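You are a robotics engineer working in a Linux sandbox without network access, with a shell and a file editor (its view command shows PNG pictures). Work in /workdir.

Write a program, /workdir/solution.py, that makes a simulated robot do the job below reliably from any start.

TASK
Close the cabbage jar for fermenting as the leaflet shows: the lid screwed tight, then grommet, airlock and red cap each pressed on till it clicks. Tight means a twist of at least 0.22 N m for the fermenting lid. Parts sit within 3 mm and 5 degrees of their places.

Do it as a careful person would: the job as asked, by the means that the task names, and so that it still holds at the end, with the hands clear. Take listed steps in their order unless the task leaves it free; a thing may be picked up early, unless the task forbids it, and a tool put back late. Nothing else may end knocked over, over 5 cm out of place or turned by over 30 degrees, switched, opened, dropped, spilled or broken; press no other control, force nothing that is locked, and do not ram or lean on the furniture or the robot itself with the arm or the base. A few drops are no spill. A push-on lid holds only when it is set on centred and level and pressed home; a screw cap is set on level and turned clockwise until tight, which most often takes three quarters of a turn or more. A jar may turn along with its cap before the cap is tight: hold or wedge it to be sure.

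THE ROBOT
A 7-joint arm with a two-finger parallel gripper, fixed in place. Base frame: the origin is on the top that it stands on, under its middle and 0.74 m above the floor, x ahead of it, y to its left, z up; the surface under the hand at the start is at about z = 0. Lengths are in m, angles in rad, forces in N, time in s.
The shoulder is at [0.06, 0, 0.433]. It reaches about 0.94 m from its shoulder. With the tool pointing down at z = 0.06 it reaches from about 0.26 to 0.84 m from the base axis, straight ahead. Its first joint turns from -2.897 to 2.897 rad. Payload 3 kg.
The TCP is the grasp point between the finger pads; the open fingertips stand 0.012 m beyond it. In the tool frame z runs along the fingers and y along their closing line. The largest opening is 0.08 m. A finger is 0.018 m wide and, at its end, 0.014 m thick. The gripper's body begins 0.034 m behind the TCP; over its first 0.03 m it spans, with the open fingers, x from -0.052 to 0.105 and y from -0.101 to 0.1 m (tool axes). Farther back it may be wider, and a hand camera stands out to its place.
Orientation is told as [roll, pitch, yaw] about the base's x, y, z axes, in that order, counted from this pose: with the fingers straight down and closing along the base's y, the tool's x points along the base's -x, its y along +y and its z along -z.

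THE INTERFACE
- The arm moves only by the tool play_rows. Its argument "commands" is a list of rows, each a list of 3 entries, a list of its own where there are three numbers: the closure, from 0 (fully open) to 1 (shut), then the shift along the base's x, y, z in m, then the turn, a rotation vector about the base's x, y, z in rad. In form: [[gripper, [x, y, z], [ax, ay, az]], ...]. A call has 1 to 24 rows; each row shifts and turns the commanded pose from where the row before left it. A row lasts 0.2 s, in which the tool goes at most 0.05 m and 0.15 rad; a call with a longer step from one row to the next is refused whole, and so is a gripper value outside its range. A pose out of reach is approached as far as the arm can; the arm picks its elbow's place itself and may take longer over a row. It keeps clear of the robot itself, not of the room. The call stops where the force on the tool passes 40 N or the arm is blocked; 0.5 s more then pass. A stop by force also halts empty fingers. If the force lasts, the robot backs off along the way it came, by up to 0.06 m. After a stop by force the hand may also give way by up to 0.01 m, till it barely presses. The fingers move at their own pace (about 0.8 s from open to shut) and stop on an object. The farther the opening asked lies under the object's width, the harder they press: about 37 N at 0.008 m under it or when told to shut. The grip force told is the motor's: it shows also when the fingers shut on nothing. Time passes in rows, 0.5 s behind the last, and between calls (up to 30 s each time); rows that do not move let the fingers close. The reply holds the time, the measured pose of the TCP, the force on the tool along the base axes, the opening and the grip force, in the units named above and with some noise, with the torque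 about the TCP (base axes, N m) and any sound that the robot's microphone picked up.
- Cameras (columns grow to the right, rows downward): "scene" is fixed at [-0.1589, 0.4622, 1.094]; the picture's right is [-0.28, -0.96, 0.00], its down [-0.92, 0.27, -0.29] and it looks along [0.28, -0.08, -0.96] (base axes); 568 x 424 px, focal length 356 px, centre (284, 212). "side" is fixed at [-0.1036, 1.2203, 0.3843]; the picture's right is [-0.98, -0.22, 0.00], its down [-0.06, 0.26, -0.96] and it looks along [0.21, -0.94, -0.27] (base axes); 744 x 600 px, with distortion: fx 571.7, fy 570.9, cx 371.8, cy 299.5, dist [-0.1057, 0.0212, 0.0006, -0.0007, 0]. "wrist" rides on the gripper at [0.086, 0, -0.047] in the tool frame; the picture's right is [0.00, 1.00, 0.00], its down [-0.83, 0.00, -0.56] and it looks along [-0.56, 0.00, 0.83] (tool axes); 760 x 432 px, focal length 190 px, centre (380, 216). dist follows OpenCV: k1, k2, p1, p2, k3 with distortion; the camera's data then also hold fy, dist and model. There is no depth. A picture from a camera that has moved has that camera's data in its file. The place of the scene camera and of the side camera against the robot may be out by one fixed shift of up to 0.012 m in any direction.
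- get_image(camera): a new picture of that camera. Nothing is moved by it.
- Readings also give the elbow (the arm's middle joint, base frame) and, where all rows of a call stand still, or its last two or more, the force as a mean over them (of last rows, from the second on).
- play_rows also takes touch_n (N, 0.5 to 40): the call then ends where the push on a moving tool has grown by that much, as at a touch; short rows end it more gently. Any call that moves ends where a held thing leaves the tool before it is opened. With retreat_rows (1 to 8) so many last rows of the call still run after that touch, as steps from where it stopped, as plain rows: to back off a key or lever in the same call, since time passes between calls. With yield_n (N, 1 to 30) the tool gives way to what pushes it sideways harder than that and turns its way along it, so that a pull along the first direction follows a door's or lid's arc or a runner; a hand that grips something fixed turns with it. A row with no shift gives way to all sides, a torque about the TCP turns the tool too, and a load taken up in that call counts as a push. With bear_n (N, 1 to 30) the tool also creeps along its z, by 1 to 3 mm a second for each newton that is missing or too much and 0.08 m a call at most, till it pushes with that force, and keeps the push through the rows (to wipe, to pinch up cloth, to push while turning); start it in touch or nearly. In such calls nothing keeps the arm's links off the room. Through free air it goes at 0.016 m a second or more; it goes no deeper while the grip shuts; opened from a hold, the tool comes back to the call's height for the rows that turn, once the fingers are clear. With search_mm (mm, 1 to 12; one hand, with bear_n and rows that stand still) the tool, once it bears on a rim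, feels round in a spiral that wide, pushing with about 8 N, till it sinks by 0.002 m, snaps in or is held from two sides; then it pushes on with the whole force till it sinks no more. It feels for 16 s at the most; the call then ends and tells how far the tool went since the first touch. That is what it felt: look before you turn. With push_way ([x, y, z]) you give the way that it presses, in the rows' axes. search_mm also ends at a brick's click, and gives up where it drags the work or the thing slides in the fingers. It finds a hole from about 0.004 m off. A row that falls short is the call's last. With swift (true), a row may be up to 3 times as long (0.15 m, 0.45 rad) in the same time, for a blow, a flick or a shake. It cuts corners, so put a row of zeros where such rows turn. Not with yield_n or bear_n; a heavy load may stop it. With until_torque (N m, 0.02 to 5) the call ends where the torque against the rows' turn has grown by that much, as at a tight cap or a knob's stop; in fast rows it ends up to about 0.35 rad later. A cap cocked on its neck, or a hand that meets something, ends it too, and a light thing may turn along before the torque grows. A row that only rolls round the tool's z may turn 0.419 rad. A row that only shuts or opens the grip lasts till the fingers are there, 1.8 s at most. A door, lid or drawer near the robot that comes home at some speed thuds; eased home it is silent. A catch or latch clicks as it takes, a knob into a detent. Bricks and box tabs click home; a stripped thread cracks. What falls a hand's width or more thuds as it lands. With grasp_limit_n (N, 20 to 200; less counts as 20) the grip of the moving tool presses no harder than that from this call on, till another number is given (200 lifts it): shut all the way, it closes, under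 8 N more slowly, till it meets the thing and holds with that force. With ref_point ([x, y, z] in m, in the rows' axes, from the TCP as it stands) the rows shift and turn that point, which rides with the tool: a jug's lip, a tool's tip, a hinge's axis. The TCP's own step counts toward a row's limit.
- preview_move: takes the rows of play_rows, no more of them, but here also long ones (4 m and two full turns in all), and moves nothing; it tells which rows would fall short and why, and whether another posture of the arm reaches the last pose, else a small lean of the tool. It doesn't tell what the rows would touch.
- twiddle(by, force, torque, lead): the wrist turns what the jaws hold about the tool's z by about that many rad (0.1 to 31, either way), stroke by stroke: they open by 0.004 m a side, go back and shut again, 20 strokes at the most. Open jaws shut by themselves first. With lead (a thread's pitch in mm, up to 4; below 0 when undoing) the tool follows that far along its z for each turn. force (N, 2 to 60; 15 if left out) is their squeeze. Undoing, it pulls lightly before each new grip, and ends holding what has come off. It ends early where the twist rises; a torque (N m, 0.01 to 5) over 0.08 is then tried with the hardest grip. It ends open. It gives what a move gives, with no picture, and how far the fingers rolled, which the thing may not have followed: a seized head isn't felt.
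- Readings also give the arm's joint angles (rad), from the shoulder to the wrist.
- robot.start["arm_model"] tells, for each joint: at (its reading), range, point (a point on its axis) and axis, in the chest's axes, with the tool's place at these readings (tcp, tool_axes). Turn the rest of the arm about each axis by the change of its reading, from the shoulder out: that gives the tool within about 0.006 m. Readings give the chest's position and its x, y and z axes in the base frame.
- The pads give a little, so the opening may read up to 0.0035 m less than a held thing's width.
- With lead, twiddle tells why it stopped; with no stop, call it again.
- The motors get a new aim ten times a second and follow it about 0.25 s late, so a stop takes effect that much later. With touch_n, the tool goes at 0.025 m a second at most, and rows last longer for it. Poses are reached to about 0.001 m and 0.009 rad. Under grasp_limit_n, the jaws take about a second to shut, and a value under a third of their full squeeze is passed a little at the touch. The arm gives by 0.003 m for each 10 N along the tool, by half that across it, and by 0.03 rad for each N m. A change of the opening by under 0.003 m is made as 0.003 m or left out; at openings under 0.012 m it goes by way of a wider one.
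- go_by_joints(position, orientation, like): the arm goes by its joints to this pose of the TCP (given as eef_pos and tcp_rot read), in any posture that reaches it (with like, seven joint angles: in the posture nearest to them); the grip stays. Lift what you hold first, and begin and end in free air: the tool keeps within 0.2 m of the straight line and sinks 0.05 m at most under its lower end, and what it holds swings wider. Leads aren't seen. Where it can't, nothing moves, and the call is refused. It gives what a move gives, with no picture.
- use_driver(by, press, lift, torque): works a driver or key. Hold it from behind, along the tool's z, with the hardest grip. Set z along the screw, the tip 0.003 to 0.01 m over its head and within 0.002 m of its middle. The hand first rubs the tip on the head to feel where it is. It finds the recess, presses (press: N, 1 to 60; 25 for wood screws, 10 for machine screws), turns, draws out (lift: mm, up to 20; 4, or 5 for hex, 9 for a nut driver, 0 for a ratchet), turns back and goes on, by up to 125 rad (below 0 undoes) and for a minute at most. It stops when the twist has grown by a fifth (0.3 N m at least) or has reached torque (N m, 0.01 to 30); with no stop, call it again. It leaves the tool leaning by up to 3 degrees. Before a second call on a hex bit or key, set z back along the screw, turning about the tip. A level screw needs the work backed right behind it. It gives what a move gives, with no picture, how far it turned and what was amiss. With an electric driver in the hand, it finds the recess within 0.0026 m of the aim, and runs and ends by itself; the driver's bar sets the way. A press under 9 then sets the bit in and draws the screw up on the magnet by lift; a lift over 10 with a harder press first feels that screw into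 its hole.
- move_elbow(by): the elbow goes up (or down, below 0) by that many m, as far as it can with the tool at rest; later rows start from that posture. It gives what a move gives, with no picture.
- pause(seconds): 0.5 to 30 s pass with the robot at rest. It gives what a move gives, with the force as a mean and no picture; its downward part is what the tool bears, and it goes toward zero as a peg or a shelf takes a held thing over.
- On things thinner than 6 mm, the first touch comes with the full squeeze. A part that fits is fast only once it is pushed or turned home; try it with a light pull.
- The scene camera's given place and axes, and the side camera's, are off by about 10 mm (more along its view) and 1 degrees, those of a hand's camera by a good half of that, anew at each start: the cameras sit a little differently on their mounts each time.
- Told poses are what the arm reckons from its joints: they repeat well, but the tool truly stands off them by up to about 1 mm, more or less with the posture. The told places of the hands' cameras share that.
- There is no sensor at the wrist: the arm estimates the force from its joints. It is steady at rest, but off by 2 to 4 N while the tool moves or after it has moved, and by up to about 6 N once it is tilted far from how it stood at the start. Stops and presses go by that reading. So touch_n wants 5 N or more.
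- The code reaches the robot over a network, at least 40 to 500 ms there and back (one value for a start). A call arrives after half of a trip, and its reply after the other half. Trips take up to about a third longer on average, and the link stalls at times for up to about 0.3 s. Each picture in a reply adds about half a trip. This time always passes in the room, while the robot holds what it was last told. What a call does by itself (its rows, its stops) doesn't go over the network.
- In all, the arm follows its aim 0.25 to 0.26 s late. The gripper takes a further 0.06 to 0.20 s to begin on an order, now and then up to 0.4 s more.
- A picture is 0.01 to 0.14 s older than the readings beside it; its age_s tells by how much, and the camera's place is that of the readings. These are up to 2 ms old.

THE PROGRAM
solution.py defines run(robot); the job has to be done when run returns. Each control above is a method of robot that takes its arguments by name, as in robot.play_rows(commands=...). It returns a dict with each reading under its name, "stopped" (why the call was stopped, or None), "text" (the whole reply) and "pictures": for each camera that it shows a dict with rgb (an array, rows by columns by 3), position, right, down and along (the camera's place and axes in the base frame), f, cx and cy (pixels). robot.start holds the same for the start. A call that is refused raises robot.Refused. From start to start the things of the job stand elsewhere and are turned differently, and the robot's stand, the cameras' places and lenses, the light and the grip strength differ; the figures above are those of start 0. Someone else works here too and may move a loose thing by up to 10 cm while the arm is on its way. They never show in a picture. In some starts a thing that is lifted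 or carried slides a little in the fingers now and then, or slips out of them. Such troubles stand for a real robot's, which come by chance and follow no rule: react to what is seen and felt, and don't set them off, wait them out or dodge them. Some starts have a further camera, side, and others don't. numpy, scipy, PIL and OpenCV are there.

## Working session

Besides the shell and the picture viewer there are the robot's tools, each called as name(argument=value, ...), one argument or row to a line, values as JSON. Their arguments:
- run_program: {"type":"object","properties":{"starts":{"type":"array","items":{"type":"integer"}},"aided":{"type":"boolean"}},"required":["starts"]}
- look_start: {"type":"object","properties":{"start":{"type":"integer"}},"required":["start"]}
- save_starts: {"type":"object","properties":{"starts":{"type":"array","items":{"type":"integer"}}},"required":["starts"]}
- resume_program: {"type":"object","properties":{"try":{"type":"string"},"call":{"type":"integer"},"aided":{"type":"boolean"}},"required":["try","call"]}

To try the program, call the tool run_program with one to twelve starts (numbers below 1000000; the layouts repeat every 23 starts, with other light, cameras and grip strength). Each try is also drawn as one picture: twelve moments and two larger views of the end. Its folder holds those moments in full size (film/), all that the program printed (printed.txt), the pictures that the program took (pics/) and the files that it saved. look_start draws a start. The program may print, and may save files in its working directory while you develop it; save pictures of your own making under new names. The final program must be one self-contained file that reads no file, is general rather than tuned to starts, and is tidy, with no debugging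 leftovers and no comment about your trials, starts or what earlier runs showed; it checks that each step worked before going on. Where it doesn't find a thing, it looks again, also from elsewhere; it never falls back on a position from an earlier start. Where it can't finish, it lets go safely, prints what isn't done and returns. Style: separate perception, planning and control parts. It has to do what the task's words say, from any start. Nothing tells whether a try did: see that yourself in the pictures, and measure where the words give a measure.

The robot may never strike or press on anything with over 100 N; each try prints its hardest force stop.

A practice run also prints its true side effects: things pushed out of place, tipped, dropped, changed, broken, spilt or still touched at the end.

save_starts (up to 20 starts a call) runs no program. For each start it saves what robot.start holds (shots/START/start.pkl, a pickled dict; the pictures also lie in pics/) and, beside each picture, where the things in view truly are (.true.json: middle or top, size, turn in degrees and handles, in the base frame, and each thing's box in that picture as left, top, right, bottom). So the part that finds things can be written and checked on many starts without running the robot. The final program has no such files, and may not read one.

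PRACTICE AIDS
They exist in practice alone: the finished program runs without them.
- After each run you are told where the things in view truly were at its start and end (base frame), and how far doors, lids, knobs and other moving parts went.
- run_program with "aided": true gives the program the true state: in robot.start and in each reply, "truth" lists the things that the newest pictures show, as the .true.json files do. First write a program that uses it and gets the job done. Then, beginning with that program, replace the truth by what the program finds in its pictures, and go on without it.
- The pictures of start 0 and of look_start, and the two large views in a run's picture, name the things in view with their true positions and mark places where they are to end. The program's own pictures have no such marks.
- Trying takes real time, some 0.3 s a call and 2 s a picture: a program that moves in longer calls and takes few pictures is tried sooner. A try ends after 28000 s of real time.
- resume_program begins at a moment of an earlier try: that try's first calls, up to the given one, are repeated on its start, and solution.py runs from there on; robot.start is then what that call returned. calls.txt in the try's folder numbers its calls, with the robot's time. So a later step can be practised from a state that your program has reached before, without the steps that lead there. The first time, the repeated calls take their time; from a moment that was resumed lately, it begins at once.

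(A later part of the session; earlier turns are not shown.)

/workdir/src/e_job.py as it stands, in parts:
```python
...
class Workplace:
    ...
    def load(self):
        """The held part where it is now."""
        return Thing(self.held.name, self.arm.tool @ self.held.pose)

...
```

```bash
cd /workdir; cat src/c_plan.py src/c_tasks.py src/c_views.py
```

```text
def hand_spheres():
    """Rows of x, y, z, radius that cover the gripper's body, the camera and the flange."""
    spheres = [(x, y, -0.044, 0.010) for x in (-0.011, 0.011) for y in np.linspace(-0.093, 0.093, 13)]
    spheres += [(0, y, -0.070, 0.030) for y in np.linspace(-0.074, 0.074, 7)]
    spheres += [(x, y, -0.092, 0.018) for x in (-0.015, 0.015) for y in np.linspace(-0.087, 0.087, 7)]
    spheres += [(-0.042, y, z, 0.013) for y in (-0.011, 0.011) for z in (-0.054, -0.077)]
    spheres += [(0.092, 0, -0.057, 0.020), (0.068, 0, -0.073, 0.012), (0.047, 0, -0.085, 0.012)]
    spheres += [(0, y, -0.122, 0.026) for y in (-0.076, 0.076)] + [(0, 0, -0.125, 0.048)]
    return np.array(spheres)


def finger_spheres(openings):
    """For each opening, rows of x, y, z, radius that cover both fingers."""
    spheres = [(x, 0.007, z, 0.007) for x in (-0.003, 0.003) for z in (0.005, -0.005)]
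    spheres += [(0, 0.014, -0.017, 0.012), (0, 0.017, -0.028, 0.012)]
    spheres += [(x, y, 0.011, 0.001) for x in (-0.008, 0.008) for y in (0.001, 0.013)]
    finger = spheres + np.reshape(openings, (-1, 1, 1)) * (0, 0.5, 0, 0)
    return np.hstack([finger, finger * (1, -1, 1, 1)])


def lowest_point(tool, spheres):
    return float((transform(tool, spheres[:, :3])[:, 2] - spheres[:, 3]).min())


def part_spheres(name):
    """Small spheres along the rims of a round part, in its own axes."""
    spheres = []
    for _, outer, bottom, top in TUBES[name]:
        size = min(0.004, (top - bottom) / 2)
        for height in np.linspace(bottom + size, top - size, 1 + int((top - bottom) / 0.012)):
            ring = circle(outer - size, height, int(np.clip(outer / 0.003, 4, 24)))
            spheres.append(np.c_[ring, np.full(len(ring), size)])
    return np.vstack(spheres)


@dataclass(eq=False)
class Move:
    """A tool pose to work at, entered in a straight line from `rise` above it and `back` behind the fingers."""
    tool: np.ndarray
    opening: float
    rise: float = 0.0
    cost: float = 0.0
    hold: object = None
    back: float = 0.0
    entry_joints: np.ndarray = None

    @property
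    def way_out(self):
        return UP * self.rise - self.tool[:3, 2] * self.back

    @property
    def entry(self):
        return shifted(self.tool, self.way_out)


class Planner:
    """Finds postures and paths that keep clear of the things on the table and of the stand."""

    LEAST_ROOM = 0.003
    TRANSIT_ROOM, DROOP_ROOM = 0.025, 0.05  # the latter for the gasket, which may hang lower than it was seen
    # Changes of the seven joints that lead from the usual posture to one with the wrist swung round,
    # and to one with the elbow swung out, which reaches nearer to the shoulder.
    WRIST_SWINGS = [(0, 0, 0, 0, roll, 0.6, -roll) for roll in (-2.6, -1.8, 1.8, 2.6)]
    ELBOW_SWINGS = [(-1.1 * side, -0.5, 1.4 * side, -0.1, 1.1 * side, 0.4, -0.75 * side) for side in (-1, 1)]

    def __init__(self, kinematics, things):
        self.arm = kinematics
        self.things = things
        self.body = hand_spheres()
        self.bumps = []  # tool poses that the hand has failed to get to

    def supposing(self, thing):
        """A planner for the same table with one thing placed anew."""
        return Planner(self.arm, {**self.things, thing.name: thing})

    def distance(self, points, skip=()):
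        distances = [thing_distance(points, thing) for name, thing in self.things.items() if name not in skip]
        return np.min(distances + [stand_distance(points), box_distance(points, PLATE_GUARD)], axis=0)

    def _sweep(self, tools, spheres, skip=(), table_weight=1.0):
        centres = spheres[..., :3] @ tools[:, :3, :3].transpose(0, 2, 1) + tools[:, None, :3, 3]
        shoulder = np.linalg.norm(centres - self.arm.shoulder, axis=-1) - SHOULDER_RADIUS
        around = np.minimum(self.distance(centres, skip), shoulder) - spheres[..., 3]
        return np.minimum(around, table_weight * (centres[..., 2] - spheres[..., 3])).min(1)

    def _tool_room(self, tools, openings, touching=()):
        """Free room around the hand. At work, the fingers may come near the table and what they touch."""
        fingers = self._sweep(tools, finger_spheres(openings), touching, 4.0 if touching else 1.0)
        return np.minimum(self._sweep(tools, self.body, table_weight=1.5), fingers * (2 if touching else 1))

    def _link_room(self, joints):
        centres, radii = self.arm.link_spheres(joints)
        return (np.minimum(self.distance(centres), centres[..., 2]) - radii).min(1)

    def carry_room(self, tools, opening, held):
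        """Free room around the hand and what it holds."""
        room = self._tool_room(tools, opening)
        if held is None:
            return room
        load = part_spheres(held.name)
        load[:, :3] = transform(held.pose, load[:, :3])
        return np.minimum(room, self._sweep(tools, load))

    def _transit_room(self, joints, opening, held):
        return np.minimum(self.carry_room(self.arm.forward(joints), opening, held), self._link_room(joints))

    def rank(self, moves, touching=(), swing=False):
        """The moves that the arm can make, the cheapest first, each with its posture."""
        moves, room = np.array(moves, object), np.full(len(moves), np.inf)
        for share in np.linspace(0, 1, 5):
            if len(moves):
                tools = np.array([shifted(move.tool, share * move.way_out) for move in moves])
                room = np.minimum(room, self._tool_room(tools, [move.opening for move in moves], touching))
                moves, room = moves[room >= self.LEAST_ROOM], room[room >= self.LEAST_ROOM]
        if not len(moves):
            return []
        tools = [move.tool for move in moves]
        usual, miss = self.arm.natural(tools)
        ranked = self._feasible(moves, room, usual, miss)
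        too_near = not ranked and usual[:, 3].max() > self.arm.high[3] - 0.06
        for change in self.WRIST_SWINGS * swing + self.ELBOW_SWINGS * bool(too_near):
            joints, miss = self.arm.solve(tools, usual + change, settle=0.1, upright=False)
            ranked += self._feasible(moves, room, joints, miss, surcharge=1.0)
        for move, bump in product(ranked, self.bumps):
            shift, turn = pose_gap(move.tool, bump)
            move.cost += 5 * np.exp(-shift @ shift / 0.06 ** 2 - turn @ turn / 0.8 ** 2)
        return sorted(ranked, key=lambda move: move.cost)

    def _feasible(self, moves, room, joints, miss, surcharge=0.0):
        """The moves that these postures serve, each charged for being cramped, stretched or near a joint's limit."""
        raised, raised_miss = self.arm.solve([move.entry for move in moves], joints, rounds=15)
        room = np.minimum(room, np.minimum(self._link_room(joints), self._link_room(raised)) - 0.005)
        slack = np.minimum(self.arm.slack(joints), self.arm.slack(raised))
        stretch = np.maximum(1.0 - np.minimum(joints[:, 3], raised[:, 3]), 0)
        costs = (3 * np.maximum(1 - room / 0.018, 0) ** 2 + 2 * np.maximum(1 - slack / 0.25, 0) ** 2 + 3 * stretch
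                 + 0.3 * np.abs(joints[:, 2]) + 0.15 * np.abs(joints[:, 4]) + surcharge)
        good = (np.maximum(miss, raised_miss) < 3e-4) & (room >= self.LEAST_ROOM)
        good &= np.abs(raised - joints).max(1) < 0.7
        return [replace(move, cost=move.cost + cost, entry_joints=posture)
                for move, cost, posture in zip(moves[good], costs[good], raised[good])]

    def route(self, start, goal, opening, held=None, variant=0):
        """Postures that lead from one posture to another with room to spare, or None; each variant differs."""
        ends = np.array([start, goal])
        end_room = self._transit_room(ends, opening, held)
        end_room = np.minimum(0.7 * end_room, end_room - 0.001)
        ample = self.DROOP_ROOM if held and held.name == "gasket" and variant < 2 else self.TRANSIT_ROOM

        def clear(a, b):
            postures = np.linspace(a, b, 4 + int(np.abs(b - a).max() / 0.025))
            away = np.linalg.norm(postures[:, None] - ends, axis=2)
            wanted = np.minimum((end_room + 0.035 * away).min(1), ample)
            return all((self._transit_room(postures[i::4], opening, held) >= wanted[i::4]).all() for i in range(4))

        tools = self.arm.forward(ends)
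        outward = (tools[:, :3, 3] - self.arm.shoulder) * (1, 1, 0)
        pulls = {0: (0, 0.5, 1), 1: (1,)}.get(variant, ())
        for pull, height in product(pulls, np.arange(0.08, 0.5, 0.04)):
            steps = pull * (EASY_REACH * unit(outward) - outward) + np.outer((height - tools[:, 2, 3]).clip(0), UP)
            raised = self.arm.solve([shifted(tool, step) for tool, step in zip(tools, steps)], ends)[0]
            path = [start, *raised[np.linalg.norm(steps, axis=1) > 0.002], goal]
            if all(clear(a, b) for a, b in pairwise(path)):
                return path[1:]
        return self._explore(start, goal, clear, np.random.default_rng(variant))

    def _explore(self, start, goal, clear, random):
        """Grows a tree of clear paths from each end until the two meet."""
        trees = [[[start]], [[goal]]]
        for round_ in range(400):
            grown, other = trees[round_ % 2], trees[1 - round_ % 2]
            aim = start + random.uniform() * (goal - start) + random.normal((0, -0.3, 0, -0.3, 0, 0, 0), 0.5)
            aim = aim.clip(self.arm.low + 0.1, self.arm.high - 0.1)
            branch = min(grown, key=lambda path: np.linalg.norm(path[-1] - aim))
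            tip = branch[-1] + (aim - branch[-1]) * min(1, 0.6 / np.linalg.norm(aim - branch[-1]))
            if clear(branch[-1], tip):
                grown.append(branch + [tip])
                across = min(other, key=lambda path: np.linalg.norm(path[-1] - tip))
                if clear(tip, across[-1]):
                    path = grown[-1] + across[::-1]
                    return self._shortened(path[::-1] if round_ % 2 else path, clear)
        return None

    def _shortened(self, path, clear):
        """The postures of a path after its first, without those that can be left out."""
        if len(path) == 1:
            return []
        farthest = next(index for index in range(len(path) - 1, 0, -1) if index == 1 or clear(path[0], path[index]))
        return [path[farthest]] + self._shortened(path[farthest:], clear)


@dataclass(frozen=True)
class Handling:
    """How a part is handled."""
    width: float      # across the grip
    squeeze: float    # how far the jaws are asked to go under that; soft and thin parts are held gently
    tips: float       # height of the fingertips over the part's lower end
    rest: float       # height of that end over the table on the jar, before it is screwed or pressed on
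    fall: float = 0   # how far above that it is let go, where the fingers cannot follow it

    @property
    def let_go(self):
        return self.rest + self.fall


HANDLING = {
    "follower": Handling(0.0155, 0.02, 0.025, 0.092),
    "weight": Handling(0.040, 0.02, 0.017, 0.0975),
    "gasket": Handling(0.007, 0.02, -0.005, 0.130, fall=0.028),
    "lid": Handling(0.038, 0.02, 0.025, 0.140),
    "grommet": Handling(0.025, 0.007, 0.009, 0.163),
    "airlock": Handling(0.036, 0.003, 0.056, 0.163),
    "bell": Handling(0.021, 0.003, 0.026, 0.190, fall=0.028),
    "cap": Handling(0.042, 0.003, 0.003, 0.233, fall=0.0025),
}
# The push fits, and the opening with which the fingertips press each of them home.
PRESSED = {"grommet": 0.012, "airlock": 0.022, "cap": 0.0}
GASKET_MIDLINE = 0.0685
FINGERTIP, HALF_FINGER = 0.012, 0.009
SPARE, NARROW_SPARE = 0.020, 0.012
PICK_RISE = 0.07
EASY_COST, DETOUR_COST = 2.0, 1.0


def leaning_tool(position, azimuth, lean=0.0):
    """The tool pointing down, its camera behind it when facing the azimuth; lean swings the fingers forward."""
    return pose(position, rotation(UP * azimuth) @ rotation([0, -lean, 0]) @ TOOL_DOWN)


@dataclass(eq=False)
class Hold:
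    """A way to hold a part: the tool's pose in the part's axes and the width between the pads."""
    tool: np.ndarray
    width: float


def holds_from_above(thing, leans):
    """Holds on an upright part by its sides, or on the gasket by its wall."""
    name, holds = thing.name, {}
    tips = max(HANDLING[name].tips, 0.001 - thing.foot[2])
    for lean in np.radians(leans):
        height = tips + 0.006 * np.cos(lean) + HALF_FINGER * abs(np.sin(lean))
        for side in (-GASKET_MIDLINE, GASKET_MIDLINE) if name == "gasket" else (0,):
            tool = leaning_tool([0, side, height], 0, lean) @ pose(UP * (0.006 - FINGERTIP))
            holds[Hold(tool, HANDLING[name].width)] = 2 * abs(lean)
    return holds


def holds_across(name, leans, shares, depth, skew=0.0):
    """Holds across a lying part, with the fingertips so deep beyond its axis."""
    width = HANDLING[name].width / np.cos(skew) + 2 * HALF_FINGER * abs(np.tan(skew))
    return {Hold(pose(UP * share * length_of(name), rotation([skew, 0, 0]))
                 @ leaning_tool((0, 0, 0), 0, side * lean) @ pose(UP * (depth - FINGERTIP)), width): 2 * abs(skew)
            for lean in np.radians(leans) for share in shares for side in (-1, 1)}


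def holds_lengthwise():
    """Holds on the lying airlock by the two ends of its cup, above the stem."""
    _, _, bottom, top = TUBES["airlock"][1]
    return {Hold(pose([-0.020, 0, (bottom + top) / 2], [[0, 0, 1], [side, 0, 0], [0, side, 0]]), top - bottom): 0.5
            for side in (-1, 1)}


def working_holds(thing):
    """Holds, each with a cost, that are exact enough to put a part on the jar."""
    if stands_upright(thing) or thing.name not in ("airlock", "bell"):
        return holds_from_above(thing, [0, -8, 8, -15, 15, -25, 25, -35, 35, -45, 45])
    depth = min(FINGERTIP, 0.6 * radius_of(thing.name))
    shares = [0.64, 0.74, 0.84] if thing.name == "airlock" else [1.0]
    return holds_across(thing.name, [40, 50, 60, 70, 80, 90], shares, depth)


def resting_pose(thing, hold):
    """How a fetched part is to rest over the origin: upright if it stood, else lying with the hand above it."""
    x, y, _ = hold.tool[:3, 2]
    return pose() if stands_upright(thing) else spun(lying(thing.name, 0), -np.arctan2(y, x))


def release_pose(thing, hold):
    """The cost and pose of letting a part go with the hand clear of the table: as it is to rest, raised or tipped."""
    options = []
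    for tip in (0,) if stands_upright(thing) else (0, 0.1, 0.2, 0.3):
        tipped = pose(axes=rotation([0, tip, 0])) @ resting_pose(thing, hold)
        bottom, tool = min(hull_of(Thing(thing.name, tipped))[:, 2].min(), 0), tipped @ hold.tool
        depth = min(bottom, lowest_point(tool, finger_spheres(hold.width)[0]) - 0.001,
                    lowest_point(tool, hand_spheres()) - 0.0025)
        options.append((3 * tip + 300 * (bottom - depth), shifted(tipped, -UP * depth)))
    return min(options, key=lambda option: option[0])


def fetching_holds(thing):
    """Holds, each with a cost, that only serve to fetch a part from an awkward place."""
    if stands_upright(thing):
        return holds_from_above(thing, range(-55, 56, 5))
    if tilt_of(thing.pose) > 2.1:
        return {hold: release_pose(thing, hold)[0] for hold in holds_across(thing.name, range(110, 166, 5), [0], 0.006)}
    holds = holds_lengthwise() if thing.name == "airlock" else {}
    for skew in np.radians([0, -15, 15, -30, 30]):
        holds |= holds_across(thing.name, [45, 60, 75, 90, 105, 120, 135], [0.45, 0.64, 0.82], 0.005, skew)
    return holds


def moves_with(holds, place, rise, spare=SPARE, roll=0.4):
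    """Moves at which a held part has a given place, turned any way about its axis; the hand may roll so far."""
    moves = []
    for angle in np.radians(np.arange(0, 360, 10)):
        turned = spun(place, angle)
        for hold, cost in holds.items():
            tool = turned @ hold.tool
            if tool[2, 2] < 0.2 and abs(tool[2, 1]) < roll:
                moves.append(Move(tool, min(hold.width + spare, 0.08), rise, cost + 3 * abs(tool[2, 1]), hold))
    return moves


def stacked_before(name):
    return ["jar"] + ORDER[:ORDER.index(name)]


def place_on_jar(things, name, height):
    """A part upright at a height over the jar; the weight goes by the follower's post."""
    x, y, _ = things["follower" if name == "weight" else "jar"].foot
    return Thing(name, pose([x, y, height]))


def is_down(thing):
    """Whether a part is level and as low as it gets when it rests in its place."""
    highest = HANDLING[thing.name].rest + (0.008 if thing.name in INSIDE else 0.004)
    return tilt_of(thing.pose) < 0.14 and SEAT[thing.name] - 0.010 < thing.foot[2] < highest


def hover_height(name):
    """The height from which a held part is aimed a last time at its place on the jar."""
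    top = max(SEAT.get(below, 0) + length_of(below) for below in stacked_before(name))
    return max(top + 0.008, HANDLING[name].let_go + 0.011)


def plan_settings(planner, name, holds):
    """Ranked moves that bring a held part to its place on the jar; the gasket, which may droop, comes in high."""
    placed = place_on_jar(planner.things, name, HANDLING[name].let_go)
    rise = hover_height(name) + (0.055 if name == "gasket" else 0.014) - placed.foot[2]
    moves = moves_with(holds, placed.pose, rise, roll=0.7)
    return planner.supposing(placed).rank(moves, stacked_before(name) + [name])


def onward_costs(planner, thing):
    """What the setting on the jar costs with each working hold that allows one."""
    return {move.hold: move.cost for move in reversed(plan_settings(planner, thing.name, working_holds(thing)))}


def plan_grips(planner, thing, fetched):
    """Ranked grips on a part, and whether they lead straight to the jar rather than to a free spot."""
    direct = planner.rank(moves_with(onward_costs(planner, thing), thing.pose, PICK_RISE), [thing.name])
    if direct and (fetched or direct[0].cost < EASY_COST):
        return direct, True
    moves = moves_with(fetching_holds(thing), thing.pose, PICK_RISE, NARROW_SPARE)
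    fetching = planner.rank(moves, [thing.name])
    if not fetching or fetching[0].cost > 2 * EASY_COST:
        moves += [replace(move, rise=0.01, back=PICK_RISE, cost=move.cost + 0.5) for move in moves]
        fetching = planner.rank(moves, [thing.name], swing=True)
    if direct and (not fetching or direct[0].cost < fetching[0].cost + DETOUR_COST):
        return direct, True
    return fetching, False


def plan_drag(planner, thing):
    """Ranked moves that set the shut fingertips on a part's near edge, and the way from there toward easy reach."""
    outward = (thing.middle - planner.arm.shoulder) * (1, 1, 0)
    way = unit(EASY_REACH * unit(outward) - outward)
    _, radius, _, top = max(TUBES[thing.name], key=lambda tube: tube[1])
    spot = thing.foot + way * max(radius - 0.007, 0) + UP * top
    tools = [leaning_tool(spot, azimuth, lean) @ pose([-HALF_FINGER * np.sign(lean), 0, -FINGERTIP])
             for azimuth in np.radians(np.arange(0, 360, 10)) for lean in np.radians(np.arange(-50, 51, 10))]
    return planner.rank([Move(tool, 0.0, 0.02) for tool in tools], [thing.name], swing=True), way


def plan_lift(planner, tool, opening, held):
    """Tool poses that lift a part: straight up, or with a step aside where something overhangs it."""
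    def column(aside):
        return np.array([shifted(tool, aside + UP * rise) for rise in np.linspace(0.025, PICK_RISE, 7)])

    straight = column(0)
    if planner.carry_room(straight, opening, held).min() > 0.002:
        return [straight[-1]]
    best = max(map(column, circle(0.03, 0, 16)), key=lambda tools: planner.carry_room(tools, opening, held).min())
    return [straight[0], best[0], best[-1]]


def free_spots(planner, thing, known_table):
    """Roomy points in easy reach, between points that are known to be on the table."""
    outline = cv2.convexHull(np.array(known_table)[:, :2].astype(np.float32))
    points = Grid((0.3, 0), 0.6, 0.02).points(0).reshape(-1, 3)
    points = points[[cv2.pointPolygonTest(outline, (float(x), float(y)), False) > 0 for x, y, _ in points]]
    low = planner.distance(points + UP * 0.01) - np.hypot(*(hull_of(thing) - thing.middle)[:, :2].T).max()
    reach = np.linalg.norm((points - planner.arm.shoulder)[:, :2], axis=1)
    high = planner.distance(points + UP * 0.1)
    worth = np.minimum(low, 0.04) + np.minimum(high, 0.14) - 0.25 * np.abs(reach - EASY_REACH)
    spots = []
    for index in np.argsort(-worth):
        if low[index] > 0.012 and all(np.linalg.norm(points[index] - spot) > 0.06 for spot in spots):
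            spots.append(points[index])
    return spots[:8]


def plan_set_down(planner, thing, hold, known_table):
    """Ranked moves that set a fetched part down where it is easily taken anew."""
    rested = Thing(thing.name, resting_pose(thing, hold))
    onward, release, found = onward_costs(planner, rested), release_pose(thing, hold)[1], []
    for spot in free_spots(planner, rested, known_table):
        places = [pose(spot, rotation(UP * angle)) @ release for angle in np.radians(np.arange(0, 360, 20))]
        moves = [Move(place @ hold.tool, min(hold.width + NARROW_SPARE, 0.08), PICK_RISE) for place in places]
        for move in planner.rank(moves, [thing.name])[:3 if stands_upright(thing) else None]:
            there = Thing(thing.name, move.tool @ inverse(release @ hold.tool) @ rested.pose)
            regrips = planner.supposing(there).rank(moves_with(onward, there.pose, PICK_RISE), [thing.name])
            found.append(replace(move, cost=move.cost + (regrips[0].cost if regrips else 10 * EASY_COST)))
        if found and min(move.cost for move in found) < EASY_COST / 2:
            break
    return sorted(found, key=lambda move: move.cost)


def bearing_of(point):
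    return float(np.arctan2(point[1], point[0]))


def plan_view(planner, bearing, reach, height, yaw, lean, opening):
    """Ranked moves to look from about a given place; higher or nearer ones serve where that is not free."""
    places = [(heading(bearing) * (reach + pull * (EASY_REACH - reach)) + UP * (height + higher), 10 * higher + pull)
              for higher in (0, 0.04, 0.08, 0.14) for pull in (0, 0.5, 1)]
    return planner.rank([Move(leaning_tool(place, bearing + np.radians(yaw), np.radians(lean)), opening, cost=cost)
                         for place, cost in places])


def plan_panorama(planner, first_bearing, opening):
    """Views from high up all round the front of the robot, beginning on the side where the hand is."""
    bearings = np.radians([-80, -40, 0, 40, 80]) * (1 if first_bearing < 0 else -1)
    return [plan_view(planner, bearing, 0.42, 0.42, 0, -22, opening) for bearing in bearings]


def plan_overview(planner, bearing, opening):
    """Views in many directions over the table, which show how the camera sits on the hand."""
    stations = [(0.5, -100, -20), (0.5, -50, 0), (0.55, 0, -30), (0.5, 50, 0), (0.5, 100, -20), (0.42, 0, 10)]
    return [plan_view(planner, bearing, reach, 0.34, yaw, lean, opening) for reach, yaw, lean in stations]


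def plan_close_views(planner, point, height, yaws, opening):
    """Views down on a point from several sides."""
    reach = np.clip(np.hypot(*point[:2]), 0.36, 0.7)
    return [plan_view(planner, bearing_of(point), reach, height, yaw, -12, opening) for yaw in yaws]


def plan_end_view(planner, thing, opening):
    """Ranked moves to look at either end of a lying part."""
    return planner.rank([Move(leaning_tool(thing.middle + UP * height, bearing_of(end * thing.axis), lean), opening,
                              cost=20 * height - 2 * lean)
                         for end in (-1, 1) for height in (0.04, 0.05, 0.07) for lean in (0.15, 0.3, 0.45, 0.6)])


def plan_over(planner, thing, height, opening):
    """Ranked moves of the upright tool onto a part's axis, with the fingertips so high over its lower end."""
    place = thing.foot + thing.axis * (height + FINGERTIP)
    moves = [Move(leaning_tool(place, azimuth), opening, 0.03) for azimuth in np.radians(np.arange(0, 360, 10))]
    return planner.rank(moves, [thing.name])
```

```bash
cd /workdir; python3 /tmp/lint.py; grep -n "open(\|pickle\|truth\|_log" solution.py; cp solution.py dev/final_b.py; md5sum solution.py
```

```text
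once: []
unused in evidence ['total', 'weight']
no docstring: ['thing_distance', 'run', '__init__', '__init__', '__init__']
blank runs [] tight defs [')\nclass Thing', '=\n\nclass Camera', 's\nclass Match', '=\n\nclass Kinematics', ')\nclass Move', ')\nclass Handling', ')\nclass Hold', '=\n\nclass Setback', '=\n\nclass Workplace']
3ad97ece9b2a7aa2ec1835ca67a88a91  solution.py
```

run_program(
  starts=[236,237,238,239,240,241,242,243,244,245,246,247],
)

```text
start 236: the program ran to its end; ended at 1207 s after 696 calls; force stops 0; side effects: none; picture: runs/089_start236/film.png
truly, at the start (base frame, m): cabbage jar middle [0.43, 0.543, 0.075], turned 108.0 degrees; cabbage follower middle [0.166, 0.58, 0.023], turned 160.0 degrees; stoneware weight middle [0.192, 0.804, 0.014], turned -120.0 degrees; jar gasket middle [0.369, 0.743, 0.018], turned -90.0 degrees; airlock bell middle [0.26, 0.136, 0.018], turned -154.0 degrees; fermenting lid middle [0.392, 0.268, 0.019], turned 101.0 degrees; lid grommet middle [0.276, 0.564, 0.009], turned -154.0 degrees; airlock body middle [0.206, 0.411, 0.018], turned 28.0 degrees; airlock cap middle [0.45, 0.084, 0.006], turned -38.0 degrees; sauerkraut leaflet middle [0.614, 0.205, 0.133], turned -93.0 degrees
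truly, at the end (base frame, m): cabbage jar middle [0.43, 0.543, 0.075], turned 107.0 degrees; cabbage follower middle [0.431, 0.543, 0.115], turned 145.0 degrees; stoneware weight middle [0.43, 0.543, 0.111], turned 48.0 degrees; jar gasket middle [0.431, 0.544, 0.132], turned 36.0 degrees; airlock bell middle [0.431, 0.543, 0.208], turned -124.0 degrees; fermenting lid middle [0.43, 0.543, 0.153], turned -39.0 degrees; lid grommet middle [0.43, 0.543, 0.171], turned 26.0 degrees; airlock body middle [0.43, 0.543, 0.201], turned 131.0 degrees; airlock cap middle [0.43, 0.543, 0.237], turned -29.0 degrees; airlock block middle [0.26, 0.29, 0.012], turned -90.0 degrees
follower: it is not where it was
weight: it is not where it was
gasket: the jar is not where it was
gasket: it is not in the hand
The jar is closed.

start 237: the program ran to its end; ended at 917 s after 590 calls; force stops 0; side effects: none; picture: runs/089_start237/film.png
truly, at the start (base frame, m): cabbage jar middle [0.425, 0.15, 0.075], turned -111.0 degrees; cabbage follower middle [0.224, 0.053, 0.023], turned 171.0 degrees; stoneware weight middle [0.029, 0.403, 0.014], turned -121.0 degrees; jar gasket middle [0.3, 0.406, 0.018], turned -29.0 degrees; airlock bell middle [0.442, -0.204, 0.018], turned -126.0 degrees; fermenting lid middle [0.575, 0.022, 0.019], turned -35.0 degrees; lid grommet middle [0.356, -0.083, 0.009], turned 0.0 degrees; airlock body middle [0.709, -0.207, 0.018], turned 122.0 degrees; airlock cap middle [0.665, -0.086, 0.006], turned -140.0 degrees; gasket rest middle [0.3, 0.406, 0.008], turned -29.0 degrees; sauerkraut leaflet middle [0.818, 0.057, 0.133], turned -44.0 degrees
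truly, at the end (base frame, m): cabbage jar middle [0.425, 0.15, 0.075], turned -113.0 degrees; cabbage follower middle [0.426, 0.15, 0.115], turned -169.0 degrees; stoneware weight middle [0.426, 0.151, 0.111], turned -127.0 degrees; jar gasket middle [0.425, 0.151, 0.132], turned 109.0 degrees; airlock bell middle [0.426, 0.149, 0.208], turned 74.0 degrees; fermenting lid middle [0.425, 0.15, 0.153], turned 13.0 degrees; lid grommet middle [0.425, 0.15, 0.171], turned -144.0 degrees; airlock body middle [0.425, 0.15, 0.201], turned 55.0 degrees; airlock cap middle [0.425, 0.15, 0.239], turned -153.0 degrees; airlock block middle [0.474, -0.106, 0.012], turned -45.0 degrees
weight: it has slipped out of the fingers
gasket: it has slipped out of the fingers
The jar is closed.

start 238: the program ran to its end; ended at 761 s after 453 calls; force stops 0; side effects: none; picture: runs/089_start238/film.png
truly, at the start (base frame, m): cabbage jar middle [0.312, 0.211, 0.075], turned -96.0 degrees; cabbage follower middle [0.111, 0.304, 0.023], turned -75.0 degrees; stoneware weight middle [0.266, 0.59, 0.014], turned -105.0 degrees; jar gasket middle [0.424, 0.464, 0.018], turned -84.0 degrees; airlock bell middle [0.281, -0.156, 0.018], turned 53.0 degrees; fermenting lid middle [0.377, 0.035, 0.019], turned -95.0 degrees; lid grommet middle [0.22, -0.211, 0.009], turned -138.0 degrees; airlock body middle [0.452, 0.205, 0.018], turned -119.0 degrees; airlock cap middle [0.434, -0.127, 0.006], turned -17.0 degrees; gasket rest middle [0.424, 0.464, 0.008], turned -84.0 degrees
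truly, at the end (base frame, m): cabbage jar middle [0.312, 0.211, 0.075], turned -98.0 degrees; cabbage follower middle [0.311, 0.212, 0.115], turned -117.0 degrees; stoneware weight middle [0.311, 0.213, 0.111], turned -136.0 degrees; jar gasket middle [0.312, 0.212, 0.132], turned -64.0 degrees; airlock bell middle [0.312, 0.212, 0.208], turned 133.0 degrees; fermenting lid middle [0.312, 0.211, 0.153], turned 122.0 degrees; lid grommet middle [0.312, 0.211, 0.171], turned -60.0 degrees; airlock body middle [0.312, 0.211, 0.201], turned 34.0 degrees; airlock cap middle [0.312, 0.211, 0.237], turned 43.0 degrees; airlock block middle [0.26, -0.01, 0.012], turned -90.0 degrees
The jar is closed.

start 239: the program ran to its end; ended at 914 s after 600 calls; force stops 0; side effects: none; picture: runs/089_start239/film.png
truly, at the start (base frame, m): cabbage jar middle [0.448, -0.143, 0.075], turned -178.0 degrees; cabbage follower middle [0.659, -0.248, 0.023], turned -5.0 degrees; stoneware weight middle [0.742, -0.03, 0.014], turned 111.0 degrees; jar gasket middle [0.662, -0.468, 0.018], turned 167.0 degrees; airlock bell middle [0.269, -0.041, 0.018], turned 128.0 degrees; fermenting lid middle [0.221, -0.392, 0.019], turned 2.0 degrees; lid grommet middle [0.342, -0.132, 0.009], turned 178.0 degrees; airlock body middle [0.267, -0.187, 0.045], turned -42.0 degrees; airlock cap middle [0.023, -0.348, 0.006], turned 163.0 degrees; sauerkraut leaflet middle [0.258, -0.592, 0.133], turned -176.0 degrees; airlock block middle [0.275, -0.218, 0.012], turned -171.0 degrees
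truly, at the end (base frame, m): cabbage jar middle [0.447, -0.143, 0.075], turned -179.0 degrees; cabbage follower middle [0.447, -0.143, 0.115], turned -176.0 degrees; stoneware weight middle [0.447, -0.142, 0.111], turned 4.0 degrees; jar gasket middle [0.446, -0.143, 0.132], turned 77.0 degrees; airlock bell middle [0.448, -0.143, 0.208], turned 119.0 degrees; fermenting lid middle [0.447, -0.143, 0.153], turned 133.0 degrees; lid grommet middle [0.447, -0.143, 0.171], turned 163.0 degrees; airlock body middle [0.447, -0.143, 0.201], turned -53.0 degrees; airlock cap middle [0.447, -0.143, 0.239], turned 23.0 degrees; airlock block middle [0.275, -0.218, 0.012], turned -171.0 degrees
weight: it has slipped out of the fingers
lid: it is not in the hand
The jar is closed.

start 240: the program ran to its end; ended at 958 s after 602 calls; force stops 0; side effects: none; picture: runs/089_start240/film.png
truly, at the start (base frame, m): cabbage jar middle [0.403, -0.139, 0.075], turned 86.0 degrees; cabbage follower middle [0.417, 0.119, 0.023], turned 19.0 degrees; stoneware weight middle [0.174, -0.209, 0.014], turned -97.0 degrees; jar gasket middle [0.204, 0.167, 0.018], turned 20.0 degrees; airlock bell middle [0.842, -0.157, 0.018], turned 144.0 degrees; fermenting lid middle [0.64, 0.07, 0.019], turned 0.0 degrees; lid grommet middle [0.887, -0.053, 0.009], turned -141.0 degrees; airlock body middle [0.587, -0.148, 0.018], turned -24.0 degrees; airlock cap middle [0.789, 0.048, 0.006], turned 120.0 degrees
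truly, at the end (base frame, m): cabbage jar middle [0.403, -0.139, 0.075], turned 83.0 degrees; cabbage follower middle [0.403, -0.139, 0.115], turned 146.0 degrees; stoneware weight middle [0.404, -0.139, 0.111], turned 46.0 degrees; jar gasket middle [0.404, -0.14, 0.132], turned -42.0 degrees; airlock bell middle [0.403, -0.139, 0.208], turned -46.0 degrees; fermenting lid middle [0.403, -0.139, 0.153], turned -137.0 degrees; lid grommet middle [0.403, -0.139, 0.171], turned 17.0 degrees; airlock body middle [0.403, -0.139, 0.201], turned -32.0 degrees; airlock cap middle [0.403, -0.139, 0.237], turned -170.0 degrees
weight: it is not where it was
The jar is closed.

start 241: the program ran to its end; ended at 846 s after 511 calls; force stops 0; side effects: none; picture: runs/089_start241/film.png
truly, at the start (base frame, m): cabbage jar middle [0.739, 0.048, 0.075], turned -153.0 degrees; cabbage follower middle [0.577, 0.34, 0.023], turned 129.0 degrees; stoneware weight middle [0.749, 0.457, 0.014], turned -95.0 degrees; jar gasket middle [0.866, 0.231, 0.018], turned -131.0 degrees; airlock bell middle [0.468, -0.196, 0.018], turned 63.0 degrees; fermenting lid middle [0.531, -0.035, 0.019], turned 100.0 degrees; lid grommet middle [0.342, 0.047, 0.009], turned -52.0 degrees; airlock body middle [0.292, -0.195, 0.018], turned -84.0 degrees; airlock cap middle [0.33, -0.096, 0.006], turned -80.0 degrees; airlock block middle [0.389, 0.021, 0.012], turned -135.0 degrees
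truly, at the end (base frame, m): cabbage jar middle [0.739, 0.048, 0.075], turned -156.0 degrees; cabbage follower middle [0.739, 0.048, 0.115], turned 117.0 degrees; stoneware weight middle [0.739, 0.048, 0.111], turned 16.0 degrees; jar gasket middle [0.74, 0.047, 0.132], turned 179.0 degrees; airlock bell middle [0.74, 0.048, 0.208], turned 74.0 degrees; fermenting lid middle [0.739, 0.048, 0.153], turned -45.0 degrees; lid grommet middle [0.739, 0.048, 0.171], turned -15.0 degrees; airlock body middle [0.739, 0.048, 0.201], turned -61.0 degrees; airlock cap middle [0.739, 0.048, 0.238], turned -109.0 degrees; airlock block middle [0.389, 0.021, 0.012], turned -135.0 degrees
The jar is closed.

start 242: the program ran to its end; ended at 982 s after 571 calls; force stops 0; side effects: none; picture: runs/089_start242/film.png
truly, at the start (base frame, m): cabbage jar middle [0.689, 0.12, 0.075], turned -54.0 degrees; cabbage follower middle [0.451, 0.361, 0.023], turned -131.0 degrees; stoneware weight middle [0.721, 0.53, 0.014], turned -68.0 degrees; jar gasket middle [0.818, 0.308, 0.018], turned -116.0 degrees; airlock bell middle [0.298, -0.02, 0.018], turned 155.0 degrees; fermenting lid middle [0.486, -0.069, 0.019], turned 130.0 degrees; lid grommet middle [0.615, -0.03, 0.009], turned 76.0 degrees; airlock body middle [0.489, 0.16, 0.018], turned -17.0 degrees; airlock cap middle [0.316, -0.166, 0.006], turned -107.0 degrees; airlock block middle [0.389, 0.021, 0.012], turned -135.0 degrees
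truly, at the end (base frame, m): cabbage jar middle [0.689, 0.12, 0.075], turned -57.0 degrees; cabbage follower middle [0.688, 0.12, 0.115], turned 176.0 degrees; stoneware weight middle [0.689, 0.12, 0.111], turned 15.0 degrees; jar gasket middle [0.688, 0.119, 0.132], turned -9.0 degrees; airlock bell middle [0.686, 0.12, 0.208], turned 175.0 degrees; fermenting lid middle [0.689, 0.12, 0.153], turned 147.0 degrees; lid grommet middle [0.689, 0.12, 0.171], turned 24.0 degrees; airlock body middle [0.689, 0.12, 0.201], turned 87.0 degrees; airlock cap middle [0.689, 0.12, 0.237], turned 73.0 degrees; airlock block middle [0.389, 0.021, 0.012], turned -135.0 degrees
The jar is closed.

start 243: the program ran to its end; ended at 761 s after 446 calls; force stops 0; side effects: none; picture: runs/089_start243/film.png
truly, at the start (base frame, m): cabbage jar middle [0.509, -0.013, 0.075], turned 128.0 degrees; cabbage follower middle [0.369, 0.239, 0.023], turned -166.0 degrees; stoneware weight middle [0.585, 0.309, 0.014], turned -52.0 degrees; jar gasket middle [0.736, 0.075, 0.018], turned -111.0 degrees; airlock bell middle [0.378, -0.046, 0.018], turned -130.0 degrees; fermenting lid middle [0.375, -0.219, 0.019], turned -135.0 degrees; lid grommet middle [0.217, -0.312, 0.009], turned -16.0 degrees; airlock body middle [0.241, -0.048, 0.018], turned 49.0 degrees; airlock cap middle [0.23, -0.228, 0.006], turned -44.0 degrees; airlock block middle [0.247, -0.12, 0.012], turned -135.0 degrees; gasket rest middle [0.736, 0.075, 0.008], turned -111.0 degrees; sauerkraut leaflet middle [0.487, -0.396, 0.133], turned -129.0 degrees
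truly, at the end (base frame, m): cabbage jar middle [0.509, -0.012, 0.075], turned 124.0 degrees; cabbage follower middle [0.51, -0.012, 0.115], turned 151.0 degrees; stoneware weight middle [0.51, -0.012, 0.111], turned 104.0 degrees; jar gasket middle [0.51, -0.012, 0.132], turned 67.0 degrees; airlock bell middle [0.509, -0.009, 0.208], turned -3.0 degrees; fermenting lid middle [0.509, -0.012, 0.153], turned -98.0 degrees; lid grommet middle [0.509, -0.012, 0.171], turned -58.0 degrees; airlock body middle [0.509, -0.012, 0.201], turned -1.0 degrees; airlock cap middle [0.509, -0.012, 0.238], turned 6.0 degrees; airlock block middle [0.247, -0.12, 0.012], turned -135.0 degrees
The jar is closed.

start 244: the program ran to its end; ended at 920 s after 551 calls; force stops 0; side effects: none; picture: runs/089_start244/film.png
truly, at the start (base frame, m): cabbage jar middle [0.528, -0.041, 0.075], turned 83.0 degrees; cabbage follower middle [0.391, 0.195, 0.023], turned -170.0 degrees; stoneware weight middle [0.529, 0.307, 0.014], turned 134.0 degrees; jar gasket middle [0.756, 0.052, 0.018], turned -105.0 degrees; airlock bell middle [0.298, -0.023, 0.018], turned 102.0 degrees; fermenting lid middle [0.425, -0.205, 0.019], turned -134.0 degrees; lid grommet middle [0.248, -0.336, 0.009], turned 69.0 degrees; airlock body middle [0.272, 0.077, 0.018], turned 152.0 degrees; airlock cap middle [0.246, -0.249, 0.006], turned 130.0 degrees
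truly, at the end (base frame, m): cabbage jar middle [0.528, -0.041, 0.075], turned 80.0 degrees; cabbage follower middle [0.528, -0.041, 0.115], turned 107.0 degrees; stoneware weight middle [0.529, -0.04, 0.111], turned -69.0 degrees; jar gasket middle [0.528, -0.041, 0.132], turned 112.0 degrees; airlock bell middle [0.525, -0.04, 0.208], turned 99.0 degrees; fermenting lid middle [0.528, -0.041, 0.153], turned 62.0 degrees; lid grommet middle [0.528, -0.041, 0.171], turned 17.0 degrees; airlock body middle [0.528, -0.041, 0.201], turned -105.0 degrees; airlock cap middle [0.528, -0.04, 0.239], turned -90.0 degrees; airlock block middle [0.247, -0.12, 0.012], turned -135.0 degrees
grommet: it has slipped out of the fingers
The jar is closed.

start 245: the program ran to its end; ended at 880 s after 542 calls; force stops 0; side effects: none; picture: runs/089_start245/film.png
truly, at the start (base frame, m): cabbage jar middle [0.406, 0.235, 0.075], turned 57.0 degrees; cabbage follower middle [0.606, 0.312, 0.023], turned -119.0 degrees; stoneware weight middle [0.761, 0.454, 0.014], turned -136.0 degrees; jar gasket middle [0.846, 0.182, 0.018], turned -130.0 degrees; airlock bell middle [0.34, 0.064, 0.018], turned 101.0 degrees; fermenting lid middle [0.519, -0.074, 0.019], turned -135.0 degrees; lid grommet middle [0.603, 0.07, 0.009], turned -13.0 degrees; airlock body middle [0.515, 0.116, 0.018], turned 118.0 degrees; airlock cap middle [0.296, -0.122, 0.006], turned 34.0 degrees; airlock block middle [0.389, 0.021, 0.012], turned -135.0 degrees
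truly, at the end (base frame, m): cabbage jar middle [0.406, 0.235, 0.075], turned 55.0 degrees; cabbage follower middle [0.406, 0.235, 0.115], turned -50.0 degrees; stoneware weight middle [0.406, 0.235, 0.111], turned -97.0 degrees; jar gasket middle [0.406, 0.236, 0.132], turned -153.0 degrees; airlock bell middle [0.405, 0.235, 0.208], turned 71.0 degrees; fermenting lid middle [0.406, 0.235, 0.153], turned 44.0 degrees; lid grommet middle [0.406, 0.235, 0.171], turned 77.0 degrees; airlock body middle [0.406, 0.235, 0.201], turned -136.0 degrees; airlock cap middle [0.406, 0.235, 0.239], turned 94.0 degrees; airlock block middle [0.389, 0.021, 0.012], turned -135.0 degrees
The jar is closed.

start 246: the program ran to its end; ended at 901 s after 587 calls; force stops 0; side effects: none; picture: runs/089_start246/film.png
truly, at the start (base frame, m): cabbage jar middle [0.343, -0.195, 0.075], turned -14.0 degrees; cabbage follower middle [0.261, 0.049, 0.023], turned -170.0 degrees; stoneware weight middle [0.204, 0.201, 0.014], turned 27.0 degrees; jar gasket middle [0.545, 0.02, 0.018], turned -124.0 degrees; airlock bell middle [0.24, -0.548, 0.018], turned 114.0 degrees; fermenting lid middle [0.32, -0.435, 0.019], turned 101.0 degrees; lid grommet middle [0.208, -0.247, 0.009], turned 110.0 degrees; airlock body middle [0.187, -0.56, 0.018], turned 2.0 degrees; airlock cap middle [0.489, -0.538, 0.006], turned -121.0 degrees; airlock block middle [0.184, -0.425, 0.012], turned -93.0 degrees
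truly, at the end (base frame, m): cabbage jar middle [0.341, -0.196, 0.075], turned -20.0 degrees; cabbage follower middle [0.341, -0.195, 0.115], turned -171.0 degrees; stoneware weight middle [0.341, -0.194, 0.111], turned -56.0 degrees; jar gasket middle [0.341, -0.195, 0.132], turned 93.0 degrees; airlock bell middle [0.34, -0.194, 0.208], turned 144.0 degrees; fermenting lid middle [0.341, -0.196, 0.153], turned -53.0 degrees; lid grommet middle [0.341, -0.196, 0.171], turned 175.0 degrees; airlock body middle [0.341, -0.196, 0.201], turned -166.0 degrees; airlock cap middle [0.34, -0.195, 0.238], turned 59.0 degrees
follower: it is not where it was
The jar is closed.

start 247: the program ran to its end; ended at 1336 s after 714 calls; force stops 0; side effects: none; picture: runs/089_start247/film.png
truly, at the start (base frame, m): cabbage jar middle [0.429, -0.361, 0.075], turned 61.0 degrees; cabbage follower middle [0.119, -0.214, 0.023], turned 66.0 degrees; stoneware weight middle [0.276, 0.079, 0.014], turned -121.0 degrees; jar gasket middle [0.449, -0.117, 0.018], turned -65.0 degrees; airlock bell middle [0.371, -0.75, 0.018], turned -100.0 degrees; fermenting lid middle [0.365, -0.599, 0.019], turned -85.0 degrees; lid grommet middle [0.217, -0.352, 0.009], turned -7.0 degrees; airlock body middle [0.18, -0.44, 0.018], turned 43.0 degrees; airlock cap middle [0.136, -0.652, 0.006], turned 8.0 degrees; airlock block middle [0.15, -0.487, 0.012], turned -59.0 degrees
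truly, at the end (base frame, m): cabbage jar middle [0.428, -0.361, 0.075], turned 59.0 degrees; cabbage follower middle [0.428, -0.361, 0.115], turned 85.0 degrees; stoneware weight middle [0.429, -0.361, 0.111], turned -104.0 degrees; jar gasket middle [0.429, -0.36, 0.132], turned -17.0 degrees; airlock bell middle [0.426, -0.359, 0.208], turned 115.0 degrees; fermenting lid middle [0.428, -0.361, 0.153], turned -178.0 degrees; lid grommet middle [0.428, -0.361, 0.171], turned 15.0 degrees; airlock body middle [0.428, -0.361, 0.201], turned 5.0 degrees; airlock cap middle [0.428, -0.361, 0.237], turned 60.0 degrees; gasket rest middle [0.449, -0.117, 0.008], turned -65.0 degrees
weight: it has slipped out of the fingers
airlock: it has slipped out of the fingers
The jar is closed.
```

```bash
cd /workdir; ls runs/089_start244 runs/089_start244/film | head -40; python3 - <<'EOF'
import json,glob
for f in glob.glob('shots/214/pics/*scene*.true.json'):
    for t in json.load(open(f)) if isinstance(json.load(open(f)),list) else json.load(open(f))['things']: print(t)
EOF
for s in 224 234 225 229 232 226 227; do echo == $s; grep -A8 "set_on_jar bell" runs/087_start$s/printed.txt | cut -c1-130; done
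```

```text
runs/089_start244:
calls.txt
film
film.png
pics
printed.txt
solution.py

runs/089_start244/film:
00_0s.png
01_25s.png
02_92s.png
03_120s.png
04_168s.png
05_211s.png
06_294s.png
07_377s.png
08_515s.png
09_634s.png
10_840s.png
11_920s.png
{'name': 'cabbage jar', 'centre': [0.425, 0.15, 0.075], 'size': [0.144, 0.144, 0.15], 'yaw': -111.0, 'tilt': 0, 'foot_top_z': [0.0, 0.15], 'box': [200, 126, 257, 186]}
{'name': 'cabbage follower', 'centre': [0.224, 0.053, 0.023], 'size': [0.115, 0.115, 0.046], 'yaw': 171.0, 'tilt': 0, 'foot_top_z': [0.0, 0.046], 'box': [167, 210, 211, 252]}
{'name': 'stoneware weight', 'centre': [0.029, 0.403, 0.014], 'size': [0.09, 0.09, 0.028], 'yaw': -121.0, 'tilt': 0, 'foot_top_z': [0.0, 0.028], 'box': [48, 152, 82, 183]}
{'name': 'jar gasket', 'centre': [0.3, 0.406, 0.018], 'size': [0.145, 0.145, 0.004], 'yaw': -29.0, 'tilt': 0, 'foot_top_z': [0.016, 0.02], 'box': [124, 94, 174, 139]}
{'name': 'airlock bell', 'centre': [0.442, -0.204, 0.018], 'size': [0.021, 0.021, 0.036], 'yaw': -126.0, 'tilt': 0, 'foot_top_z': [0.0, 0.036], 'box': [307, 258, 316, 268]}
{'name': 'fermenting lid', 'centre': [0.575, 0.022, 0.019], 'size': [0.14, 0.14, 0.038], 'yaw': -35.0, 'tilt': 0, 'foot_top_z': [0.0, 0.038], 'box': [278, 147, 329, 195]}
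{'name': 'lid grommet', 'centre': [0.356, -0.083, 0.009], 'size': [0.025, 0.025, 0.018], 'yaw': 0.0, 'tilt': 0, 'foot_top_z': [0.0, 0.018], 'box': [253, 239, 263, 249]}
{'name': 'airlock body', 'centre': [0.709, -0.207, 0.018], 'size': [0.036, 0.036, 0.078], 'yaw': 122.0, 'tilt': 90, 'foot_top_z': [0.0, 0.036], 'box': [377, 197, 407, 217]}
{'name': 'airlock cap', 'centre': [0.665, -0.086, 0.006], 'size': [0.042, 0.042, 0.012], 'yaw': -140.0, 'tilt': 0, 'foot_top_z': [0.0, 0.012], 'box': [345, 176, 361, 192]}
{'name': 'airlock block', 'centre': [0.474, -0.106, 0.012], 'size': [0.12, 0.05, 0.024], 'yaw': -45.0, 'tilt': 0, 'foot_top_z': [0.0, 0.024], 'box': [276, 213, 324, 241]}
{'name': 'sauerkraut leaflet', 'centre': [0.818, 0.057, 0.133], 'size': [0.42, 0.193, 0.265], 'yaw': -44.0, 'tilt': 0, 'foot_top_z': [0.0, 0.265], 'box': [295, 29, 477, 160]}
== 224
set_on_jar bell t 872.0 [ 0.37   -0.7478  0.1111]
  pic 77 fit bell 1 conf 0.76 moved [ 1.3 -2.5  2. ] err [ 1.7 -2.5  1. ] tilt 0/0 w 0.0200
  pic 77 stack airlock conf [0.77] moved [-0.1 -0.8  0. ] err [-0.3 -1.   1. ] tilt 0/0
  pic 78 fit bell 1 conf 0.77 moved [-0.  -0.2  0. ] err [ 1.2 -2.4  1.8] tilt 0/0 w 0.0200
  pic 78 stack airlock conf [0.73] moved [-0.4 -0.1  0. ] err [-0.7 -1.1  1. ] tilt 0/0
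let_go t 896.1 [ 0.429  -0.3613  0.2574]
inspect bell t 899.8 [ 0.429  -0.3617  0.3016]
  pic 80 blue at 0.247 False
  pic 80 blue at 0.227 True
== 234
set_on_jar bell t 1049.8 [ 0.271  -0.3593  0.1086]
  pic 78 fit bell 1 conf 0.72 moved [0.3 1.2 1.5] err [-1.2  0.6  1. ] tilt 0/0 w 0.0205
  pic 78 stack airlock conf [0.63] moved [-0.1  0.1  0. ] err [ 0.6 -0.3  1. ] tilt 0/0
  pic 79 fit bell 1 conf 0.71 moved [0.  0.  0.1] err [-0.6  0.9  0.8] tilt 0/0 w 0.0205
  pic 79 stack airlock conf [0.61] moved [0.  0.1 0. ] err [ 0.6 -0.2  1. ] tilt 0/0
let_go t 1081.7 [0.4239 0.1447 0.2547]
inspect bell t 1085.9 [0.4236 0.144  0.2998]
  pic 81 blue at 0.247 False
  pic 81 blue at 0.227 True
== 225
set_on_jar bell t 723.0 [ 0.0275 -0.2218  0.112 ]
  pic 50 fit bell 1 conf 0.77 moved [ 0.3 -0.7  0.6] err [ 0.6 -0.2  0. ] tilt 0/0 w 0.0200
  pic 50 stack airlock conf [0.89] moved [2.1 0.5 0. ] err [ 2.1 -1.2  1. ] tilt 0/0
  pic 51 fit bell 1 conf 0.83 moved [ 0.1 -0.4 -0.2] err [ 1.  -0.6 -0.4] tilt 0/0 w 0.0200
  pic 51 stack airlock conf [0.86] moved [ 0.  -0.1  0. ] err [ 2.1 -1.3  1. ] tilt 0/0
let_go t 745.9 [ 0.3574 -0.0904  0.259 ]
inspect bell t 750.0 [ 0.3572 -0.0902  0.3034]
  pic 53 blue at 0.247 False
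  pic 53 blue at 0.227 True
== 229
set_on_jar bell t 583.9 [0.1827 0.3937 0.1097]
  pic 50 fit bell 1 conf 0.79 moved [0.7 2.4 1.4] err [0.6 2.3 0.9] tilt 0/0 w 0.0197
  pic 50 stack airlock conf [0.68] moved [-0.2  0.9  0. ] err [0.1 0.9 1. ] tilt 0/0
  pic 51 fit bell 1 conf 0.79 moved [ 0.2  0.2 -0.4] err [1.2 2.1 0.5] tilt 0/0 w 0.0197
  pic 51 stack airlock conf [0.65] moved [0.1 0.1 0. ] err [0.2 1.  1. ] tilt 0/0
let_go t 605.6 [0.3173 0.4105 0.2556]
inspect bell t 609.0 [0.317  0.4107 0.3001]
  pic 53 blue at 0.247 False
  pic 53 blue at 0.227 True
== 232
set_on_jar bell t 735.9 [ 0.6991 -0.4687  0.1104]
  pic 69 fit bell 1 conf 0.79 moved [4.1 0.6 1.8] err [3.3 0.5 1.2] tilt 0/0 w 0.0201
  pic 69 stack airlock conf [0.88] moved [ 1.4 -0.5  0. ] err [1.5 0.4 1. ] tilt 0/0
  pic 70 fit bell 1 conf 0.78 moved [-0.3 -0.2 -0.1] err [3.4 0.1 1. ] tilt 0/0 w 0.0201
  pic 70 stack airlock conf [0.86] moved [-0.1 -0.2  0. ] err [1.4 0.2 1. ] tilt 0/0
let_go t 758.4 [ 0.415  -0.089   0.2559]
inspect bell t 762.1 [ 0.415  -0.0888  0.3017]
  pic 72 blue at 0.247 False
  pic 72 blue at 0.227 True
== 226
set_on_jar bell t 764.0 [ 0.4789 -0.1296  0.1087]
  pic 59 fit bell 1 conf 0.78 moved [ 1.1 -1.4  1.5] err [ 1.1 -0.8  1. ] tilt 0/0 w 0.0200
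  pic 59 stack airlock conf [0.81] moved [0.6 0.5 0. ] err [ 1. -0.  1.] tilt 0/0
  pic 60 fit bell 1 conf 0.77 moved [ 0.3  0.1 -0.1] err [ 1.7 -0.7  0.9] tilt 0/0 w 0.0200
  pic 60 stack airlock conf [0.77] moved [0.1 0.1 0. ] err [1.1 0.1 1. ] tilt 0/0
let_go t 787.2 [0.3146 0.314  0.2553]
inspect bell t 791.1 [0.3141 0.3139 0.3   ]
  pic 62 blue at 0.247 False
  pic 62 blue at 0.227 True
== 227
set_on_jar bell t 901.3 [ 0.2496 -0.2659  0.1095]
  pic 96 fit bell 1 conf 0.78 moved [1.9 0.4 1. ] err [1.9 0.2 0.8] tilt 0/0 w 0.0203
  pic 96 stack airlock conf [0.81] moved [ 0.5 -0.6  0. ] err [0.5 0.3 1. ] tilt 0/0
  pic 97 fit bell 1 conf 0.77 moved [0.1 0.6 0. ] err [1.5 0.6 0.2] tilt 0/0 w 0.0203
  pic 97 stack airlock conf [0.69] moved [0.1 0.4 0. ] err [0.6 0.7 1. ] tilt 0/0
let_go t 919.0 [0.3816 0.0859 0.2559]
inspect bell t 922.6 [0.3814 0.0863 0.3006]
  pic 99 blue at 0.247 False
  pic 99 blue at 0.227 True
```

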